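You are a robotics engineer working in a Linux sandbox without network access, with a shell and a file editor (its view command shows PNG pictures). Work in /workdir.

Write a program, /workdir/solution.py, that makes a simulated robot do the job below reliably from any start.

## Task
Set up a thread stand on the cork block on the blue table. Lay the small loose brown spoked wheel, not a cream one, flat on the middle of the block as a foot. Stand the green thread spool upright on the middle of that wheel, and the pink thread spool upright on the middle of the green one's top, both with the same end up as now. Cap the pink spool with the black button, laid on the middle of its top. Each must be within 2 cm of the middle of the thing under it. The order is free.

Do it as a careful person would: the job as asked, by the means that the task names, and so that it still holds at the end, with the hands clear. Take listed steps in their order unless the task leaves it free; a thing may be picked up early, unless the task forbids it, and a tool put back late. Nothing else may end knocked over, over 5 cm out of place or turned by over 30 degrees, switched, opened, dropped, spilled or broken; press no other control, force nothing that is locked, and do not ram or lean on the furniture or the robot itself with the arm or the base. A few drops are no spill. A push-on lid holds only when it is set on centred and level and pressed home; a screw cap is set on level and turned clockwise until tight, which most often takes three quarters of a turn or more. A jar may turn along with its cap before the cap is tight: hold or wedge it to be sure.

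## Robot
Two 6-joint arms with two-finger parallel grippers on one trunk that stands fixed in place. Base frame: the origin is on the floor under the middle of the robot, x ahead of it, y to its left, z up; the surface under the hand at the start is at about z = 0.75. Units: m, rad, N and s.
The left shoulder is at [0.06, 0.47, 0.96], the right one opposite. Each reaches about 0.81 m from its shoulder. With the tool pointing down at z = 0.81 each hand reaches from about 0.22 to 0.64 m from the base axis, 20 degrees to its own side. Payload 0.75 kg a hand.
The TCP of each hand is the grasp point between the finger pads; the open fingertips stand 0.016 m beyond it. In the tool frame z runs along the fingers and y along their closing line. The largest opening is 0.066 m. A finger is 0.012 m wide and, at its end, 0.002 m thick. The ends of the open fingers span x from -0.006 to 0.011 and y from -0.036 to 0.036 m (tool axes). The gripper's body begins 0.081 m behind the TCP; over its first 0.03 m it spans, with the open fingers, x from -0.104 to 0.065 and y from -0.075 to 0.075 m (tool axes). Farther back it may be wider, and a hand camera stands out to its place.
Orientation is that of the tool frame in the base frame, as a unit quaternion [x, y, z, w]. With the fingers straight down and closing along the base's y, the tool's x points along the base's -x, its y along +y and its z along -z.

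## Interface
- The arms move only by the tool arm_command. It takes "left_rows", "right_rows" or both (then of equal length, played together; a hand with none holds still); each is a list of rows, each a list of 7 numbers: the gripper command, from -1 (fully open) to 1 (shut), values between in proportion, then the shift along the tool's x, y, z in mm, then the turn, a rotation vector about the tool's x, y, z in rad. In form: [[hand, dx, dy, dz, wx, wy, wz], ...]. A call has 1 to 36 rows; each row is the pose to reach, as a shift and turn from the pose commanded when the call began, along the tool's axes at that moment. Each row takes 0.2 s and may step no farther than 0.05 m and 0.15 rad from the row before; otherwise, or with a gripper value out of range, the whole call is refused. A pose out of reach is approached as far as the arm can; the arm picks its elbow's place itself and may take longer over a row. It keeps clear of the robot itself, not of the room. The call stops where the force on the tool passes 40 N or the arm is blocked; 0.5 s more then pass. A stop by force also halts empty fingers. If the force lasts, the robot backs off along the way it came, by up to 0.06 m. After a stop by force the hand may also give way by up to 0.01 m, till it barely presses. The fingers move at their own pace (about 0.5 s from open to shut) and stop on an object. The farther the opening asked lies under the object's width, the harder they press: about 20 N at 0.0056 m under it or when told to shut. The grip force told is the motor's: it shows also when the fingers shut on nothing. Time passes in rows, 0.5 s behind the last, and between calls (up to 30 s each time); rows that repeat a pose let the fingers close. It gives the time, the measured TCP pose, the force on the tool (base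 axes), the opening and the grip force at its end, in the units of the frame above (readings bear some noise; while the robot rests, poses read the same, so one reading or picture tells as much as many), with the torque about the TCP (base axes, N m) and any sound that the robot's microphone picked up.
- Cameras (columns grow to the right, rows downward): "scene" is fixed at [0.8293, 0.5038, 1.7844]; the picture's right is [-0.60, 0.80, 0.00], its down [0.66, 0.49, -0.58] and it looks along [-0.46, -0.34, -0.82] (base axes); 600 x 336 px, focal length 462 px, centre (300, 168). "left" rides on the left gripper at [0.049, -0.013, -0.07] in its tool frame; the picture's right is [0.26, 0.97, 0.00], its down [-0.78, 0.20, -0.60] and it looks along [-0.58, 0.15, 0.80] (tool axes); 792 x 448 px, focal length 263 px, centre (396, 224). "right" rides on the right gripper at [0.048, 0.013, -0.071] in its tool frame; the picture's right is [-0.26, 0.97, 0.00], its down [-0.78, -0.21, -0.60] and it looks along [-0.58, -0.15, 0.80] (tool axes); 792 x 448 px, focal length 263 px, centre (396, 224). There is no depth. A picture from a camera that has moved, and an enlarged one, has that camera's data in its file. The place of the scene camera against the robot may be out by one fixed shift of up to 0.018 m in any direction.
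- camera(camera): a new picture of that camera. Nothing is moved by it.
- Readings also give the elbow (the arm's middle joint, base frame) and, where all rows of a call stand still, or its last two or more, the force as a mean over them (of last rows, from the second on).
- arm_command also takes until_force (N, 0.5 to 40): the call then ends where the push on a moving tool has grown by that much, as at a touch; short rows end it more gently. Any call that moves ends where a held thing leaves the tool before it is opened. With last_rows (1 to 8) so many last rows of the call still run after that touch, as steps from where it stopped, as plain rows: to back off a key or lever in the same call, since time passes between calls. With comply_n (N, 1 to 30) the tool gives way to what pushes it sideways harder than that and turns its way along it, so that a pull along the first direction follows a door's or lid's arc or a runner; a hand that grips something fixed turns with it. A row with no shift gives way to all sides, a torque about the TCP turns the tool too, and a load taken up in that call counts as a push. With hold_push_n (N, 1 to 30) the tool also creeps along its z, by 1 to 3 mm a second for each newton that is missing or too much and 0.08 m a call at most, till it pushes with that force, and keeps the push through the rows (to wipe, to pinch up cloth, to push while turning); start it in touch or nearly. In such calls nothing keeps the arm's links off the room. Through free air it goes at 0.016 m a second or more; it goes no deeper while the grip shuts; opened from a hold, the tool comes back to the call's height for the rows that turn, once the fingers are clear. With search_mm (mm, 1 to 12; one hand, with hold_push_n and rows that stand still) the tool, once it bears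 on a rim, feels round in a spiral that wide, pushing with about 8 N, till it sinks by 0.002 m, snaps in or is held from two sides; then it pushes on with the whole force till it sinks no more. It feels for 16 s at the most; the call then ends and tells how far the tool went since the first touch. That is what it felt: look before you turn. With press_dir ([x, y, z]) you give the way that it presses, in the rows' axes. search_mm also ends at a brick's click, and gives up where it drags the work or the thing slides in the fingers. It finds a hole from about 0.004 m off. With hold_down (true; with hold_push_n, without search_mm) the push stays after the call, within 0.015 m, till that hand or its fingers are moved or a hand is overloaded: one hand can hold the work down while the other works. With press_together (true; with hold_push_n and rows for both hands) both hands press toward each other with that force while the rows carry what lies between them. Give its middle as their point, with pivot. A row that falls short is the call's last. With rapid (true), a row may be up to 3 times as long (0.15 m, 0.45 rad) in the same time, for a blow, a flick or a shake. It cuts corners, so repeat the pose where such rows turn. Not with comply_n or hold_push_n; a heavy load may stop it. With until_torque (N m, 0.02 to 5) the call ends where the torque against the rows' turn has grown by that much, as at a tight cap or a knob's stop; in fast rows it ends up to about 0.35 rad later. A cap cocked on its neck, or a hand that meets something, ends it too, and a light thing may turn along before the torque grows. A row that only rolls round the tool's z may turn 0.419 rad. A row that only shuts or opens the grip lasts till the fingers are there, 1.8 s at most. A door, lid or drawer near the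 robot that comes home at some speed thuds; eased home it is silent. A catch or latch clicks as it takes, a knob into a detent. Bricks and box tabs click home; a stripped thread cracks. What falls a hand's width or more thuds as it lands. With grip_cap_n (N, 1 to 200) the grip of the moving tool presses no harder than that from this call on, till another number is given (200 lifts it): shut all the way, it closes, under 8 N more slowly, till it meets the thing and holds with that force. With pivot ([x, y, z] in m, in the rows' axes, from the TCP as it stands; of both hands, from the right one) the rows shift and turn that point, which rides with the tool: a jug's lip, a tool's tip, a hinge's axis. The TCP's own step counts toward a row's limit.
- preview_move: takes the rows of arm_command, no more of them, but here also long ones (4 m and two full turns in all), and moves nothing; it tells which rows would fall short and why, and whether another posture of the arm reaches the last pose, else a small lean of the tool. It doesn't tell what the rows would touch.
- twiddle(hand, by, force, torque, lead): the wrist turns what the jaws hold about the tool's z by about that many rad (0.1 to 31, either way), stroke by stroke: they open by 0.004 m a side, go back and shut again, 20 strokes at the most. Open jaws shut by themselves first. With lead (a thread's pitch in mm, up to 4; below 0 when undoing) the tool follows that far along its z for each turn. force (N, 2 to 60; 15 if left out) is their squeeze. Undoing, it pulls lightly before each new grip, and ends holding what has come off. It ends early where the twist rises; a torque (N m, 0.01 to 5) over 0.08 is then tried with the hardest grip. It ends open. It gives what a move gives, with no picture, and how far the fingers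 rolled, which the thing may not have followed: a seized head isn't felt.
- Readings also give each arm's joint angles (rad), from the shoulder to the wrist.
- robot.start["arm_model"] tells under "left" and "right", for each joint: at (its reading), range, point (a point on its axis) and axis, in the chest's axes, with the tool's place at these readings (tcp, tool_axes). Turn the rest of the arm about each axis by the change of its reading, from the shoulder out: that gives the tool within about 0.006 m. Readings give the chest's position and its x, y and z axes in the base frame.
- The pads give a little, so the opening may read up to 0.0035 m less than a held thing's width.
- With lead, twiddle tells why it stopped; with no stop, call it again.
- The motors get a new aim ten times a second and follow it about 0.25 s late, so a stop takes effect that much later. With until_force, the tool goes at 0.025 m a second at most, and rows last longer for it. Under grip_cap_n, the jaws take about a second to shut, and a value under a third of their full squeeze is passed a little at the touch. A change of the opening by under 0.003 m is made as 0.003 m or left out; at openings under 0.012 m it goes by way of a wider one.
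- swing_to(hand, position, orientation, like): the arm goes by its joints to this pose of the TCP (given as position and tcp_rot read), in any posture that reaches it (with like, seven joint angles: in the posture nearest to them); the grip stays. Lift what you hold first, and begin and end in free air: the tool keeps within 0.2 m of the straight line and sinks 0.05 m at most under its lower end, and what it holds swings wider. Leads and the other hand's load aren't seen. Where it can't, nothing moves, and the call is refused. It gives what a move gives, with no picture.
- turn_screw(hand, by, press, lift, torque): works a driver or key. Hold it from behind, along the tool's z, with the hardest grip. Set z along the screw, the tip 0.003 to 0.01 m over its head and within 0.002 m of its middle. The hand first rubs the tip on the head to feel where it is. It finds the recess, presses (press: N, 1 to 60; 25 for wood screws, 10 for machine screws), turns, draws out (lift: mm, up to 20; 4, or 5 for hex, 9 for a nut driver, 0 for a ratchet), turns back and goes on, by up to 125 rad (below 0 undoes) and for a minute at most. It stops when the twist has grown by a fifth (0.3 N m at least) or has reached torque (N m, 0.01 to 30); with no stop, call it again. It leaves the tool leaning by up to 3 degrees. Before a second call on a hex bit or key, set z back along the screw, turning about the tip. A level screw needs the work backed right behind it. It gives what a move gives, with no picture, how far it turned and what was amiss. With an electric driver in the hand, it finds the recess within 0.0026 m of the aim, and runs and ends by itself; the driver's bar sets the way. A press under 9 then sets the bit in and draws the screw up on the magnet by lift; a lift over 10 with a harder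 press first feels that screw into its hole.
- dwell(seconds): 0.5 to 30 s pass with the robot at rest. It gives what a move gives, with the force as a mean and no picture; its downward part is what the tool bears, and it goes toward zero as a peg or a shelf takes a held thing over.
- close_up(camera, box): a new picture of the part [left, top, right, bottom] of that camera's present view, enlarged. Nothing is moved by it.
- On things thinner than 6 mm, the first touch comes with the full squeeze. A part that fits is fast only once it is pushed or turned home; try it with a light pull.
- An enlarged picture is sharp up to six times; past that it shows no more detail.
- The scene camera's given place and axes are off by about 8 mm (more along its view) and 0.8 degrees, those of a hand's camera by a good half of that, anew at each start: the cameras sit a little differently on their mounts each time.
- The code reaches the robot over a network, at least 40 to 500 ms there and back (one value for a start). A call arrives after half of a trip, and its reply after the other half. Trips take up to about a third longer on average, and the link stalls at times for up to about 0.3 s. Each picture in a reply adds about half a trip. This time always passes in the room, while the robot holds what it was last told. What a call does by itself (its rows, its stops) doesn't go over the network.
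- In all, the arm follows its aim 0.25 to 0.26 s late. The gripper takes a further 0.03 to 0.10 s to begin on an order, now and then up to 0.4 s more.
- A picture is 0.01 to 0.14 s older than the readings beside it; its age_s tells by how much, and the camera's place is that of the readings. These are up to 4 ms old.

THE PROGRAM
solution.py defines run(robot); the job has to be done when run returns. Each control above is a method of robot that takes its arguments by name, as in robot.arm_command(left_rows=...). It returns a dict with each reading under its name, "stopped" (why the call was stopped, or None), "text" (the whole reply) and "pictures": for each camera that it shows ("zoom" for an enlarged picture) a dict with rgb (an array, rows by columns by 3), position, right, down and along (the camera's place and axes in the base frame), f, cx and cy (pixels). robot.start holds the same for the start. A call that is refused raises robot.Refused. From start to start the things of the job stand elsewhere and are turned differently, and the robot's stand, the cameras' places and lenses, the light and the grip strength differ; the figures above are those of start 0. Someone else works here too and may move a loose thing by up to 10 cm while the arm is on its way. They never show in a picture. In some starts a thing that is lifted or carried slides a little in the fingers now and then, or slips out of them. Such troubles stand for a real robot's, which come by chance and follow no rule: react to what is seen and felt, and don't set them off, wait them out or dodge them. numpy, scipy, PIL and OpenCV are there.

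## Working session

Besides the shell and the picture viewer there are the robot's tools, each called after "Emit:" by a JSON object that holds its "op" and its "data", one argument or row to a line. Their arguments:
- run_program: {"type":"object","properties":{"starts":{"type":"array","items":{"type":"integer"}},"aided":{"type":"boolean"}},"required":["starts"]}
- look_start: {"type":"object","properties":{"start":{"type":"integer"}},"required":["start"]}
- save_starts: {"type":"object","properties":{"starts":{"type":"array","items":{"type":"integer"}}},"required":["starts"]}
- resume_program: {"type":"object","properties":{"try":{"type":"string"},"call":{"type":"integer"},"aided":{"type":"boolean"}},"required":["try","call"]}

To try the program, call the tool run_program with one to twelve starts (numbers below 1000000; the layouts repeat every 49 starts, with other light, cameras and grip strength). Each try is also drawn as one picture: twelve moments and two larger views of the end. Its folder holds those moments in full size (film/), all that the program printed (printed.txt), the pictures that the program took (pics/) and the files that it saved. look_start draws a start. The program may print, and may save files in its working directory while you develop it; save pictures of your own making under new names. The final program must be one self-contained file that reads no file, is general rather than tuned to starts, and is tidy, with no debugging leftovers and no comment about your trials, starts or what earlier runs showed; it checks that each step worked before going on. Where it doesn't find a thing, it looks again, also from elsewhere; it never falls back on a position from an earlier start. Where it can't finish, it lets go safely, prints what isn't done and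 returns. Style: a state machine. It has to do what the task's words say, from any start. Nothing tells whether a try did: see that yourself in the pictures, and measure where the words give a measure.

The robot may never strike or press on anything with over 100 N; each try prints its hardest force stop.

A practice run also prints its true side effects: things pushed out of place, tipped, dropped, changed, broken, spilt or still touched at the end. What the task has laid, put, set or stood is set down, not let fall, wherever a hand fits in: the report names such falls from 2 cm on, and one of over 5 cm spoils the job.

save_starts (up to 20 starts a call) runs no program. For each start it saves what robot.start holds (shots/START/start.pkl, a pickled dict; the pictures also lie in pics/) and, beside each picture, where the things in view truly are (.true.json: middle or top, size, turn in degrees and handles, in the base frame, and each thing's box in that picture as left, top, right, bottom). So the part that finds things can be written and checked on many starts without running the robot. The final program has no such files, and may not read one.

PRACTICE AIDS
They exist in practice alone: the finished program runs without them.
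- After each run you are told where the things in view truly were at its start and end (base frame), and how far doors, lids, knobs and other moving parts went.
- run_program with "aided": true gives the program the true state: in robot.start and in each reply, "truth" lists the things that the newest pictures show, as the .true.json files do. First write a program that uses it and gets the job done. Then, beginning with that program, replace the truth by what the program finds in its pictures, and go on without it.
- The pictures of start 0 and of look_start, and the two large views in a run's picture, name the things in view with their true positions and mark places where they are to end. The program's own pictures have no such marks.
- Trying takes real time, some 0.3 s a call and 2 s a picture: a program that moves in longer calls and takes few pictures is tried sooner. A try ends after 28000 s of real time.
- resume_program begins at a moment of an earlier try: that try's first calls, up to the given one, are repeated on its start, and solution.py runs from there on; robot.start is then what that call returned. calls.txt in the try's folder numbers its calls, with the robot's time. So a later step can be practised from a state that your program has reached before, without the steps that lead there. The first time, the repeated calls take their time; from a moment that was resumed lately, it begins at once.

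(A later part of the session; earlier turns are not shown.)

```bash
cd /workdir && wc -l src/*.py && cat build.sh && cat src/a_head.py src/b_models.py
```

```text
   81 src/a_head.py
  160 src/b_models.py
  363 src/c_vision.py
  299 src/d_arm.py
  297 src/e_plan.py
  441 src/f_task.py
 1641 total
#!/bin/bash
cd /workdir
if [ "$1" = final ]; then cat src/*.py > solution.py; else cat src/*.py dev/hooks.py $1 > solution.py; fi
python -c "import solution" && wc -l solution.py
"""Build a thread stand on the cork block: wheel, green spool, pink spool, black button.

The scene camera gives a rough map. Every grip and every set-down is then steered by the
hand's own camera, which fits a solid model to the outline of the thing and relates it to
the fingertips seen in the same picture. Units are m and rad, in the base frame.
"""
from dataclasses import dataclass, field, replace
from enum import Enum, auto
from functools import cached_property
from itertools import product

import cv2
import numpy as np
from scipy.spatial.transform import Rotation

MM = 0.001
UP = np.array([0.0, 0.0, 1.0])
TABLE_Z = 0.75


# ----------------------------------------------------------------------------- geometry

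def turn(vector):
    return Rotation.from_rotvec(vector).as_matrix()


def turn_of(matrix):
    return Rotation.from_matrix(matrix).as_rotvec()


def unit(vector):
    return vector / np.maximum(np.linalg.norm(vector, axis=-1, keepdims=True), 1e-12)


def turn_onto(a, b):
    """The smallest rotation that takes the unit vector a to the unit vector b."""
    axis = np.cross(a, b)
    return turn(unit(axis) * np.arctan2(np.linalg.norm(axis), a @ b))


def azimuth(vector):
    return float(np.arctan2(vector[1], vector[0]))


def wrapped(angle):
    return (angle + np.pi) % (2 * np.pi) - np.pi


def flat_distance(a, b):
    return float(np.linalg.norm(np.asarray(a)[:2] - np.asarray(b)[:2]))


def ring(radius, z, count=48, centre=(0.0, 0.0), span=(-np.pi, np.pi)):
    angles = span[0] + (np.arange(count) + 0.5) * (span[1] - span[0]) / count
    return np.column_stack([centre[0] + radius * np.cos(angles),
                            centre[1] + radius * np.sin(angles), np.full(count, z)])


@dataclass(frozen=True, eq=False)
class Pose:
    p: np.ndarray
    R: np.ndarray = field(default_factory=lambda: np.eye(3))

    def __matmul__(self, other):
        return Pose(self.p + self.R @ other.p, self.R @ other.R)

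    def inverse(self):
        return Pose(-self.R.T @ self.p, self.R.T)

    def apply(self, points):
        return self.p + np.asarray(points) @ self.R.T

    def shifted(self, shift):
        return Pose(self.p + shift, self.R)

    def levelled(self):
        return Pose(self.p, turn_onto(self.R[:, 2], UP) @ self.R)

    @property
    def tilt(self):
        return float(np.arccos(np.clip(self.R[2, 2], -1, 1)))


# ----------------------------------------------------------------------------- the things

@dataclass(frozen=True, eq=False)
class Part:
    """A convex piece of a thing, or a hole in it, whose outline is a border of its colour."""
    points: np.ndarray
    colour: str
    hole: bool = False


@dataclass(frozen=True, eq=False)
class Kind:
    """A solid model, with its origin in the middle of its underside.

    Its footprint is a rectangle of these half sides, widened by the radius. parts run from
    the top down. patches are (colour, wanted, points), with x toward the camera for round
    things; they say which colours to expect on and around the thing.
    """
    name: str
    radius: float
    height: float
    parts: tuple = ()
    patches: tuple = ()
    half: tuple = (0.0, 0.0)

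    @property
    def thin(self):
        return self.height < 10 * MM

    @property
    def size(self):
        return self.radius + float(np.hypot(*self.half))

    @cached_property
    def hull(self):
        return np.vstack([part.points for part in self.parts])

    def middle(self, pose):
        return pose.apply(self.height / 2 * UP)

    def top(self, pose):
        return pose.apply(self.height * UP)

    def distance(self, pose, points):
        """How far points are from the thing, taken as a column that reaches down to the floor."""
        local = (points - pose.p) @ pose.R
        aside = np.linalg.norm(np.maximum(np.abs(local[..., :2]) - self.half, 0), axis=-1)
        return np.maximum(aside - self.radius, local[..., 2] - self.height)


def surround(radius, height, count=16):
    """Points just outside the outline of a cylinder that is seen from +x and above."""
    points = ring(radius, 0.0, count)
    points[:, 2] = height * np.clip(0.5 - 1.5 * points[:, 0] / radius, 0, 1)
    return points


SPOKE_PITCH = 9.7 * MM


def make_wheel():
    radius, height = 15.4 * MM, 3 * MM
    holes = [ring(3.95 * MM, height, 24)]
    holes += [ring(2.73 * MM, height, 24, centre) for centre in ring(SPOKE_PITCH, 0, 6)[:, :2]]
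    parts = [Part(ring(radius, height, 96), "brown")] + [Part(h, "brown", True) for h in holes]
    face = np.vstack([ring(13.8 * MM, height, 16), ring(5.5 * MM, height, 8)])
    patches = [("brown", True, face),
               ("hollow", True, ring(1.5 * MM, height, 4)),
               ("hollow", True, np.vstack([ring(SPOKE_PITCH, height, 25), ring(MM, height, 15)])),
               ("hollow", False, face)]
    return Kind("brown wheel", radius, height, tuple(parts), tuple(patches))


def make_spool(name, thread, flange):
    radius, height, core, neck = 14.03 * MM, 43.2 * MM, 12.62 * MM, 7.8 * MM
    foot = np.vstack([ring(radius - 1.1 * MM, 0, 96), ring(radius, 1.1 * MM, 96),
                      ring(radius, 4.05 * MM, 96)])
    parts = [Part(foot * [1, 1, -1] + height * UP, flange),
             Part(ring(3.4 * MM, height, 24), flange, True),
             Part(np.vstack([ring(core, neck, 96), ring(core, height - neck, 96)]), thread),
             Part(foot, flange)]
    front = np.vstack([ring(core, z * MM, 7, span=(-1.2, 1.2)) for z in (10, 16, 22)])
    patches = [(flange, True, np.vstack([ring(r * MM, height, 10) for r in (7, 12)])),
               (thread, True, front),
               (thread, False, surround(19 * MM, height)),
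               ("hollow", True, np.vstack([ring(MM, height, 4)]))]
    return Kind(name, radius, height, tuple(parts), tuple(patches))


def make_button():
    radius, height, bead = 10.7 * MM, 4 * MM, 1.7 * MM
    rim = np.vstack([ring(radius - bead + bead * np.cos(a), height / 2 + bead * np.sin(a), 64)
                     for a in np.linspace(-1.4, 1.4, 9)])
    patches = [("black", True, ring(9 * MM, 0.8 * height, 16)),
               ("grey", True, ring(5 * MM, 0.6 * height, 8)),
               ("black", False, surround(14.5 * MM, height))]
    return Kind("black button", radius, height, (Part(rim, "black"),), tuple(patches))


def make_block():
    half, height, bead = np.array([52.0, 28.0]) * MM, 30 * MM, 3 * MM
    ball = np.vstack([ring(bead * np.cos(a), bead * np.sin(a), 12)
                      for a in np.linspace(-1.5, 1.5, 7)])
    corners = [[i * half[0], j * half[1], z]
               for i in (-1, 1) for j in (-1, 1) for z in (bead, height - bead)]
    top = np.array([[x, y, height] for x in np.linspace(-49, 49, 7) * MM
                    for y in np.linspace(-25, 25, 4) * MM])
    x, y = half + 10 * MM
    border = [[u, s * y] for u in np.linspace(-x, x, 6) for s in (-1, 1)]
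    border += [[s * x, v] for v in np.linspace(-y, y, 5)[1:-1] for s in (-1, 1)]
    around = np.array([[u, v, z] for u, v in border for z in (0, height)])
    patches = [("tan", True, top), ("speckled", True, top), ("tan", False, around)]
    parts = (Part(np.vstack([corner + ball for corner in corners]), "cork"),)
    return Kind("cork block", bead, height, parts, tuple(patches), tuple(half))


BLOCK = make_block()
WHEEL = make_wheel()
GREEN = make_spool("green spool", "green", "tan")
PINK = make_spool("pink spool", "pink", "white")
BUTTON = make_button()
THREADS = ("green", "pink")
STAND = (BLOCK, WHEEL, GREEN, PINK, BUTTON)

DECK = Kind("robot's deck", 0.0, 0.083, half=(0.275, 0.6))
DECK_POSE = Pose(np.array([-0.1, 0.0, TABLE_Z]))

TIP_Z = 16 * MM
TIP_X = 3.8 * MM
TIP_HALF_WIDTH = 5 * MM
FULL_OPENING = 66 * MM


def finger_section(side, opening, rise):
    """Corners of a finger, rise behind its end, in the tool frame.

    In order: outer and inner corner on the camera's side, inner and outer one on the far side.
    """
    inner = opening / 2 + 0.093 * rise
    outer = opening / 2 + 1.55 * MM + 0.46 * rise
    near = TIP_X + TIP_HALF_WIDTH + 0.19 * rise
    far = TIP_X - TIP_HALF_WIDTH - 0.35 * rise
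    corners = [(near, outer), (near, inner), (far, inner), (far, outer)]
    return np.array([[x, side * y, TIP_Z - rise] for x, y in corners])


def lattice(*spans):
    """Points 12 mm or less apart in a box, given by its (low, high) in mm along each axis."""
    axes = [np.linspace(low, high, int((high - low) / 12) + 2) * MM for low, high in spans]
    return np.stack(np.meshgrid(*axes), axis=-1).reshape(-1, 3)


def hand_points(opening):
    """Points that fill the fingers, the gripper's body and its camera, in the tool frame."""
    fingers = [finger_section(side, opening, rise * MM)
               for side in (-1, 1) for rise in range(0, 91, 6)]
    return np.vstack([*fingers, lattice((-104, 65), (-75, 75), (-104, -81)),
                      lattice((30, 80), (-36, 36), (-81, -58))])
```

```bash
cd /workdir && cat src/c_vision.py
```

```text
# ----------------------------------------------------------------------------- vision

def above(value, limit, softness):
    return 0.5 + 0.5 * np.tanh((value - limit) / (2 * softness))


def likeness(rgb, colour):
    """How well each pixel matches a named colour, from 0 to 1."""
    r, g, b = np.moveaxis(np.asarray(rgb, np.float32) + 8, -1, 0)
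    red, blue, light = np.log(r / g), np.log(b / g), (r + g + b) / 3
    if colour == "blue":
        return above(blue - red, 0.5, 0.08) * above(blue, 0.1, 0.04) * above(-red, 0.2, 0.05)
    if colour == "green":
        return above(-red, 0.3, 0.06) * above(-blue, -0.03, 0.04)
    if colour == "pink":
        return above(red, 0.18, 0.04) * above(-red, -0.9, 0.06) * above(blue, 0.0, 0.04)
    if colour == "tan":
        warm = above(red - blue, 0.2, 0.05) * above(-red, -0.7, 0.06) * above(-blue, 0.02, 0.03)
        return np.maximum(warm, above(r, 250, 3) * above(g, 235, 5))
    if colour == "brown":
        return (above(red - blue, 0.4, 0.05) * above(red, 0.15, 0.03) * above(-red, -0.8, 0.06)
                * above(-blue, 0.0, 0.06))
    grey = (above(-np.abs(red + 0.05), -0.25, 0.04) * above(-np.abs(blue - 0.08), -0.27, 0.04))
    if colour == "white":
        return grey * above(light, 70, 8) * above(-red, -0.15, 0.03)
    if colour == "black":
        return grey * above(-light, -115, 10)
    return grey


class View:
    """A picture and the pose of its camera. blind marks pixels that the hand covers."""

    def __init__(self, picture, pose):
        self.rgb = np.asarray(picture["rgb"])
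        self.f = picture["f"]
        self.centre = np.array([picture["cx"], picture["cy"]])
        self.size = np.array(self.rgb.shape[1::-1])
        self.pose = pose
        self.blind = np.zeros(self.rgb.shape[:2], np.uint8)
        self.maps = {}

    @cached_property
    def smooth(self):
        return cv2.GaussianBlur(self.rgb.astype(np.float32), (0, 0), 0.7)

    def project(self, points):
        local = (np.asarray(points) - self.pose.p) @ self.pose.R
        return local[..., :2] / np.maximum(local[..., 2:], 1e-3) * self.f + self.centre

    def scale(self, point):
        """Pixels per metre at a point."""
        return self.f / max((point - self.pose.p) @ self.pose.R[:, 2], 0.02)

    def slide(self, kind, pose, height):
        """A seen thing's pose, levelled and moved along the line of sight to a known height."""
        sight = kind.top(pose) - self.pose.p
        top = self.pose.p + sight * (height + kind.height - self.pose.p[2]) / sight[2]
        return Pose(top - kind.height * UP, pose.levelled().R)

    def cover(self, points, margin=0.0):
        hull = cv2.convexHull(np.clip(self.project(points), -9000, 9000).astype(np.int32))
        cv2.fillConvexPoly(self.blind, hull, 1)
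        cv2.polylines(self.blind, [hull], True, 1, max(1, int(2 * margin)))

    def cover_fingers(self, tool, opening):
        for side in (-1, 1):
            shape = [finger_section(side, opening, rise) for rise in (0, 25 * MM, 60 * MM)]
            self.cover(tool.apply(np.vstack(shape)), 0.6 * MM * self.scale(tool.p))
            bulge = [finger_section(side, opening + grow, rise) * [1.4, 1, 1]
                     for grow in (0, 22 * MM) for rise in (34 * MM, 62 * MM)]
            self.cover(tool.apply(np.vstack(bulge)))

    def lookup(self, image, pixels):
        """Values of an image at pixels, and whether these are in sight."""
        index = np.clip(pixels, 0, self.size - 1).astype(int)
        inside = np.all((pixels >= 0) & (pixels < self.size), axis=-1)
        at = index[..., 1], index[..., 0]
        return image[at], inside & (self.blind[at] == 0)

    def sees(self, pixels):
        return self.lookup(self.blind, pixels)[1]

    def colour_map(self, colour, scale):
        """Likeness of every pixel; scale (pixels per metre) sets the size of specks and holes."""
        if colour not in self.maps:
            light = np.log(self.smooth[..., 0] + 8)
            if colour == "speckled":
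                grain = max(0.6, 0.4 * MM * scale)
                detail = (cv2.GaussianBlur(light, (0, 0), grain)
                          - cv2.GaussianBlur(light, (0, 0), 3 * grain))
                rough = cv2.GaussianBlur(np.minimum(np.abs(detail), 0.04), (0, 0), 4 * grain)
                self.maps[colour] = above(rough, 0.009, 0.002)
            elif colour == "hollow":
                plug = np.ones((2 * int(6 * MM * scale) + 1,) * 2, np.uint8)
                depth = cv2.morphologyEx(light, cv2.MORPH_BLACKHAT, plug)
                self.maps[colour] = above(depth, 0.35, 0.08)
            else:
                self.maps[colour] = likeness(self.smooth, colour)
        return self.maps[colour]


def camera_pose(picture):
    axes = np.column_stack([picture["right"], picture["down"], picture["along"]])
    return Pose(np.array(picture["position"], float), Rotation.from_matrix(axes).as_matrix())


def match(view, kind, places, yaws):
    """How well the colours agree with the thing standing at each of these places."""
    cos, sin = np.cos(yaws)[:, None], np.sin(yaws)[:, None]
    scale = view.scale(places.mean(axis=0))
    score = np.ones(len(places))
    for colour, wanted, points in kind.patches:
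        x, y, z = points.T
        offsets = np.stack([cos * x - sin * y, sin * x + cos * y, z + 0 * cos], axis=-1)
        values, seen = view.lookup(view.colour_map(colour, scale),
                                   view.project(places[:, None] + offsets))
        values = values if wanted else 1 - values
        share = np.where(seen, values, 0.4 if wanted else 0.7).mean(axis=1)
        score *= share if wanted else 0.25 + 0.75 * share
        score *= (not wanted) | (seen.mean(axis=1) > 0.25)
    return score


def search(view, kind, middle, reach, count=3):
    """The likeliest (score, pose) pairs of a thing on the level of middle, within reach of it."""
    step = (7 if kind is BLOCK else 2) * MM
    axes = [np.arange(-r, r + step / 2, step) for r in np.broadcast_to(reach, 2)]
    places = middle + np.stack(np.meshgrid(*axes, [0.0]), axis=-1).reshape(-1, 3)
    colour = kind.patches[0][0]
    near_colour = cv2.dilate(view.colour_map(colour, 1.0), np.ones((3, 3)))
    probes = view.project(places[:, None] + kind.patches[0][2][::3])
    values, seen = view.lookup(near_colour, probes)
    places = places[(values * seen).mean(axis=1) > 0.25]
    if not len(places):
        return []
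    if kind is BLOCK:
        turns = np.arange(0, np.pi, np.pi / 18)
        yaws, places = np.tile(turns, len(places)), np.repeat(places, len(turns), axis=0)
    else:
        yaws = np.arctan2(*(view.pose.p - places)[:, 1::-1].T)
    scores = np.concatenate([match(view, kind, places[i:i + 4000], yaws[i:i + 4000])
                             for i in range(0, len(places), 4000)])
    found = []
    while len(found) < count and scores.max() > 0.12:
        best = scores.argmax()
        found.append((float(scores[best]), Pose(places[best], turn(yaws[best] * UP))))
        scores[np.linalg.norm(places - places[best], axis=1) < 0.7 * kind.size] = 0
    return found


def outline(view, kind, pose, spacing):
    """Visible outline of a thing: its own-frame points, normals in the picture, part numbers."""
    points, normals, owners = [], [], []
    hidden = np.zeros_like(view.blind)
    for number, part in enumerate(kind.parts):
        pixels = np.clip(view.project(pose.apply(part.points)), -9000, 9000)
        order = cv2.convexHull(pixels.astype(np.float32), returnPoints=False)[:, 0]
        order = np.append(order, order[0])
        sides = np.diff(pixels[order], axis=0)
        along = np.append(0, np.cumsum(np.linalg.norm(sides, axis=1)))
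        stops = np.arange(spacing / 2, along[-1], spacing)
        side = np.searchsorted(along, stops) - 1
        normal = unit(sides[side] @ [[0, -1], [1, 0]])
        own = np.column_stack([np.interp(stops, along, c) for c in part.points[order].T])
        covered, seen = view.lookup(hidden, view.project(pose.apply(own)))
        keep = seen & (part.hole | (covered == 0))
        points.append(own[keep])
        normals.append(-normal[keep] if part.hole else normal[keep])
        owners.append(np.full(keep.sum(), number))
        if not part.hole:
            polygon = pixels[order].astype(np.int32)
            cv2.fillConvexPoly(hidden, polygon, 1)
            cv2.polylines(hidden, [polygon], True, 1, max(3, int(spacing)))
    return np.vstack(points), np.vstack(normals), np.concatenate(owners)


def in_sight(view, kind, pose):
    """Whether enough millimetres of a thing's outline show for a fit."""
    return len(outline(view, kind, pose, MM * view.scale(kind.top(pose)))[0]) > 42


def profiles(view, pixels, normals, reach):
    """Colours along the normals, at every half pixel."""
    steps = np.arange(-np.ceil(reach), np.ceil(reach) + 0.25, 0.5)
    at = (pixels[:, None] + steps[:, None] * normals[:, None] - 0.5).astype(np.float32)
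    return steps, cv2.remap(view.smooth, at[..., 0], at[..., 1], cv2.INTER_LINEAR,
                            borderMode=cv2.BORDER_REPLICATE)


def peaks(steps, strength, weight):
    """Where each profile's weighted strength peaks, refined between samples, and the index."""
    rows = np.arange(len(strength))
    summit = np.zeros(strength.shape, bool)
    summit[:, 1:-1] = ((strength[:, 1:-1] >= strength[:, :-2])
                       & (strength[:, 1:-1] >= strength[:, 2:]))
    best = np.clip((strength * weight * summit).argmax(axis=1), 1, strength.shape[1] - 2)
    a, b, c = (strength[rows, best + k] for k in (-1, 0, 1))
    offset = np.clip(0.5 * (a - c) / np.minimum(a - 2 * b + c, -1e-6), -1, 1)
    return steps[best] + 0.5 * offset, (rows, best)


def colour_borders(view, pixels, normals, colours, reach, depth):
    """Offsets along the normals at which each colour ends, and how clearly it does.

    The wheel is hardly browner than cork and the button mirrors the table, so their
    borders are taken where red falls and where blue rises. Shade and gleam take a thing's
    colour away, so a border is also where the colour of the table or of a thread begins.
    """
    steps, rgb = profiles(view, pixels, normals, reach + depth)
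    k = int(2 * depth)
    inside, outside = np.s_[:, :-2 * k], np.s_[:, 2 * k:]
    change = rgb[:, k + 2:2 - k] - rgb[:, k - 2:-k - 2]
    red, _, blue = np.moveaxis(rgb + 8, -1, 0)
    if colours[0] == "brown":
        strength, fitting = -change[..., 0], likeness(rgb[inside], "brown")
    elif colours[0] == "black":
        table = likeness(rgb, "blue")
        gleam = table[outside] * (1 - table[inside])
        rise = above(blue[outside] / blue[inside], 1.2, 0.1) * (0.5 + 0.5 * table[outside])
        strength = np.maximum(change[..., 2], -change[..., 0] * gleam)
        fitting = np.maximum(rise, 0.8 * gleam)
    elif colours[0] == "cork":
        table = above(np.log(blue / red), 0.3, 0.06)
        strength, fitting = change[..., 2] - change[..., 0], table[outside] * (1 - table[inside])
    else:
        own, beyond = np.zeros_like(red), likeness(rgb, "blue")
        for colour in set(colours):
            like = likeness(rgb, colour)
            own[colours == colour] = like[colours == colour]
            if colour in THREADS:
                beyond[colours != colour] = np.maximum(beyond, like)[colours != colour]
        strength = np.linalg.norm(change, axis=-1)
        fitting = np.maximum(own[inside] * (1 - 0.7 * own[outside]),
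                             0.7 * beyond[outside] * (1 - beyond[inside]))
    steps = steps[k:-k]
    offsets, at = peaks(steps, strength, (0.03 + fitting) * np.exp(-0.5 * (steps / reach) ** 2))
    return offsets, np.clip(strength[at] / 20, 0, 1) * fitting[at]


def align(view, pose, prior, slack, points, normals, targets, weights, tolerance):
    """Move a pose so that its points meet the edges; slack is how far it may leave the prior."""
    for _ in range(5):
        arms = points @ pose.R.T
        local = (pose.p + arms - view.pose.p) @ view.pose.R
        errors = np.sum((view.project(pose.p + arms) - targets) * normals, axis=1)
        inward = -np.sum(normals * local[:, :2], axis=1) / local[:, 2]
        pull = np.column_stack([normals, inward]) * (view.f / local[:, 2:]) @ view.pose.R.T
        jacobian = np.hstack([pull, np.cross(arms, pull)])
        trust = weights / (1 + (errors / tolerance) ** 2) ** 2 / (3 * tolerance) ** 2
        drift = np.append(pose.p - prior.p, turn_of(pose.R @ prior.R.T))
        information = jacobian.T @ (trust[:, None] * jacobian) + np.diag(1 / slack ** 2)
        step = np.linalg.solve(information, -jacobian.T @ (trust * errors) - drift / slack ** 2)
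        pose = Pose(pose.p + step[:3], turn(step[3:]) @ pose.R)
    return pose, np.abs(errors) < 1.5 * tolerance, np.linalg.inv(information)


def spoke_angle(view, pose):
    """The turn about its axis that brings the wheel model's holes onto the seen ones."""
    points = ring(SPOKE_PITCH, WHEEL.height, 72)
    red, seen = view.lookup(view.smooth[..., 0], view.project(pose.apply(points)))
    face = view.lookup(view.smooth[..., 0], view.project(pose.apply(WHEEL.patches[0][2])))[0]
    odd = np.abs(red - np.median(face))
    wave = np.sum((odd - odd.mean()) * seen * np.exp(6j * np.arctan2(points[:, 1], points[:, 0])))
    return np.angle(-wave) / 6


@dataclass(frozen=True, eq=False)
class Fit:
    pose: Pose
    quality: float
    doubt: np.ndarray


def fit(view, kind, guess, height_slack=15 * MM, tilt_slack=0.06, reach=4 * MM, start=0.0):
    """Fit a thing's outline to the picture. quality is the share of it that was found.

    The fit begins at the guess shifted by start, and seeks edges within reach of the outline.
    """
    slack = np.array([0.05, 0.05, height_slack, tilt_slack, tilt_slack, 0.3])
    scale = view.scale(kind.top(guess))
    colours = np.array([part.colour for part in kind.parts])
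    coarse = 2.2 if kind is BLOCK else 1.0
    finest = max(1.5, 0.3 * MM * coarse * scale)
    pose = guess.shifted(start)
    for stage, window in enumerate(np.geomspace(max(reach * coarse * scale, finest), finest, 7)):
        if kind is WHEEL and stage < 4:
            spin = turn(spoke_angle(view, pose) * pose.R[:, 2])
            pose, guess = Pose(pose.p, spin @ pose.R), Pose(guess.p, spin @ guess.R)
        points, normals, owners = outline(view, kind, pose, max(1.5, 0.04 * kind.size * scale))
        if len(points) < 30:
            return Fit(pose, 0.0, np.diag(slack ** 2))
        pixels = view.project(pose.apply(points))
        offsets, clear = colour_borders(view, pixels, normals, colours[owners], window + 0.5,
                                        max(2.0, 0.9 * MM * scale))
        if kind is WHEEL and stage == 0:
            clear[owners > 1] = 0
        targets = pixels + offsets[:, None] * normals
        pose, close, doubt = align(view, pose, guess, slack, points, normals, targets, clear,
                                    0.45 * window)
    return Fit(pose, float(np.mean(close & (clear > 0.15))), doubt)


def fit_around(view, kind, guess, **slack):
    """The best fit from a guess or, while that is poor, from wider and wider rings around it."""
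    best = fit(view, kind, guess, **slack)
    across = turn_onto(UP, unit(guess.p - view.pose.p))
    for step in (1, 2, 3):
        if best.quality < 0.7:
            shifts = ring(step * 5.5 * MM, 0.0, 6 * step) @ across.T
            others = [fit(view, kind, guess, start=shift, **slack) for shift in shifts]
            best = max(best, *others, key=lambda seen: seen.quality - 0.1 * (seen is not best))
    return best


def locate(view, kind, near, reach, ruled_out=(), **slack):
    """The best fit of a thing that rests at about the height of near, within reach, or None."""
    best, merit = None, 0.2
    for score, guess in search(view, kind, near, reach):
        if score > merit and all(flat_distance(guess.p, place) > 30 * MM for place in ruled_out):
            seen = fit(view, kind, guess, **slack)
            believable = abs(seen.pose.p[2] - near[2]) < 30 * MM and seen.pose.tilt < 0.3
            if believable and seen.quality > 0.55 and score * seen.quality > merit:
                best, merit = seen, score * seen.quality
    return best


def fit_fingertips(view, opening):
    """The tool's pose in the frame of the view, from the outline of the two fingertips."""
    points, normals = [], []
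    for side in (-1, 1):
        end = finger_section(side, opening, 0)
        chain = [finger_section(side, opening, 18 * MM)[0], *end[:3],
                 finger_section(side, opening, 22 * MM)[2]]
        for a, b, count in zip(chain, chain[1:], (16, 2, 12, 16)):
            points.append(a + np.linspace(0.15, 0.85, count)[:, None] * (b - a))
            direction = unit(view.project(b) - view.project(a))
            normals.append(np.tile(side * direction @ [[0, 1], [-1, 0]], (count, 1)))
    points, normals = np.vstack(points), np.vstack(normals)
    scale = view.scale(TIP_Z * UP)
    light = cv2.GaussianBlur(view.smooth[..., 2], (0, 0), 0.5 * MM * scale)
    across, along = np.arange(-13, 13.1, 0.6) * MM, np.arange(-12, 12.1, 2) * MM
    best, pose = -1.0, None
    for depth in along:
        shifts = np.stack(np.meshgrid(across, across, [depth]), -1).reshape(-1, 3) @ view.pose.R.T
        pixels, gap = view.project(points + shifts[:, None]), 0.7 * MM * scale * normals
        contrast = view.lookup(light, pixels + gap)[0] - view.lookup(light, pixels - gap)[0]
        scores = np.tanh(contrast / 40).mean(axis=1)
        if scores.max() > best:
            best, pose = scores.max(), Pose(shifts[scores.argmax()])
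    slack = np.array([0.03, 0.03, 0.03, 0.006, 0.006, 0.006])
    for window in np.array([1.5, 1.0, 0.6, 0.4, 0.3]) * MM * scale:
        pixels = view.project(pose.apply(points))
        steps, rgb = profiles(view, pixels, normals, window + 2)
        strength = rgb[:, 4:, 2] - rgb[:, :-4, 2]
        offsets, at = peaks(steps[2:-2], strength, 1.0)
        clear = np.clip(strength[at] / 20, 0, 1) * view.sees(pixels)
        pose, close, doubt = align(view, pose, Pose(np.zeros(3)), slack, points, normals,
                                    pixels + offsets[:, None] * normals, clear, 0.3 * window)
    return Fit(pose, float(np.mean(close & (clear > 0.3))), doubt)
```

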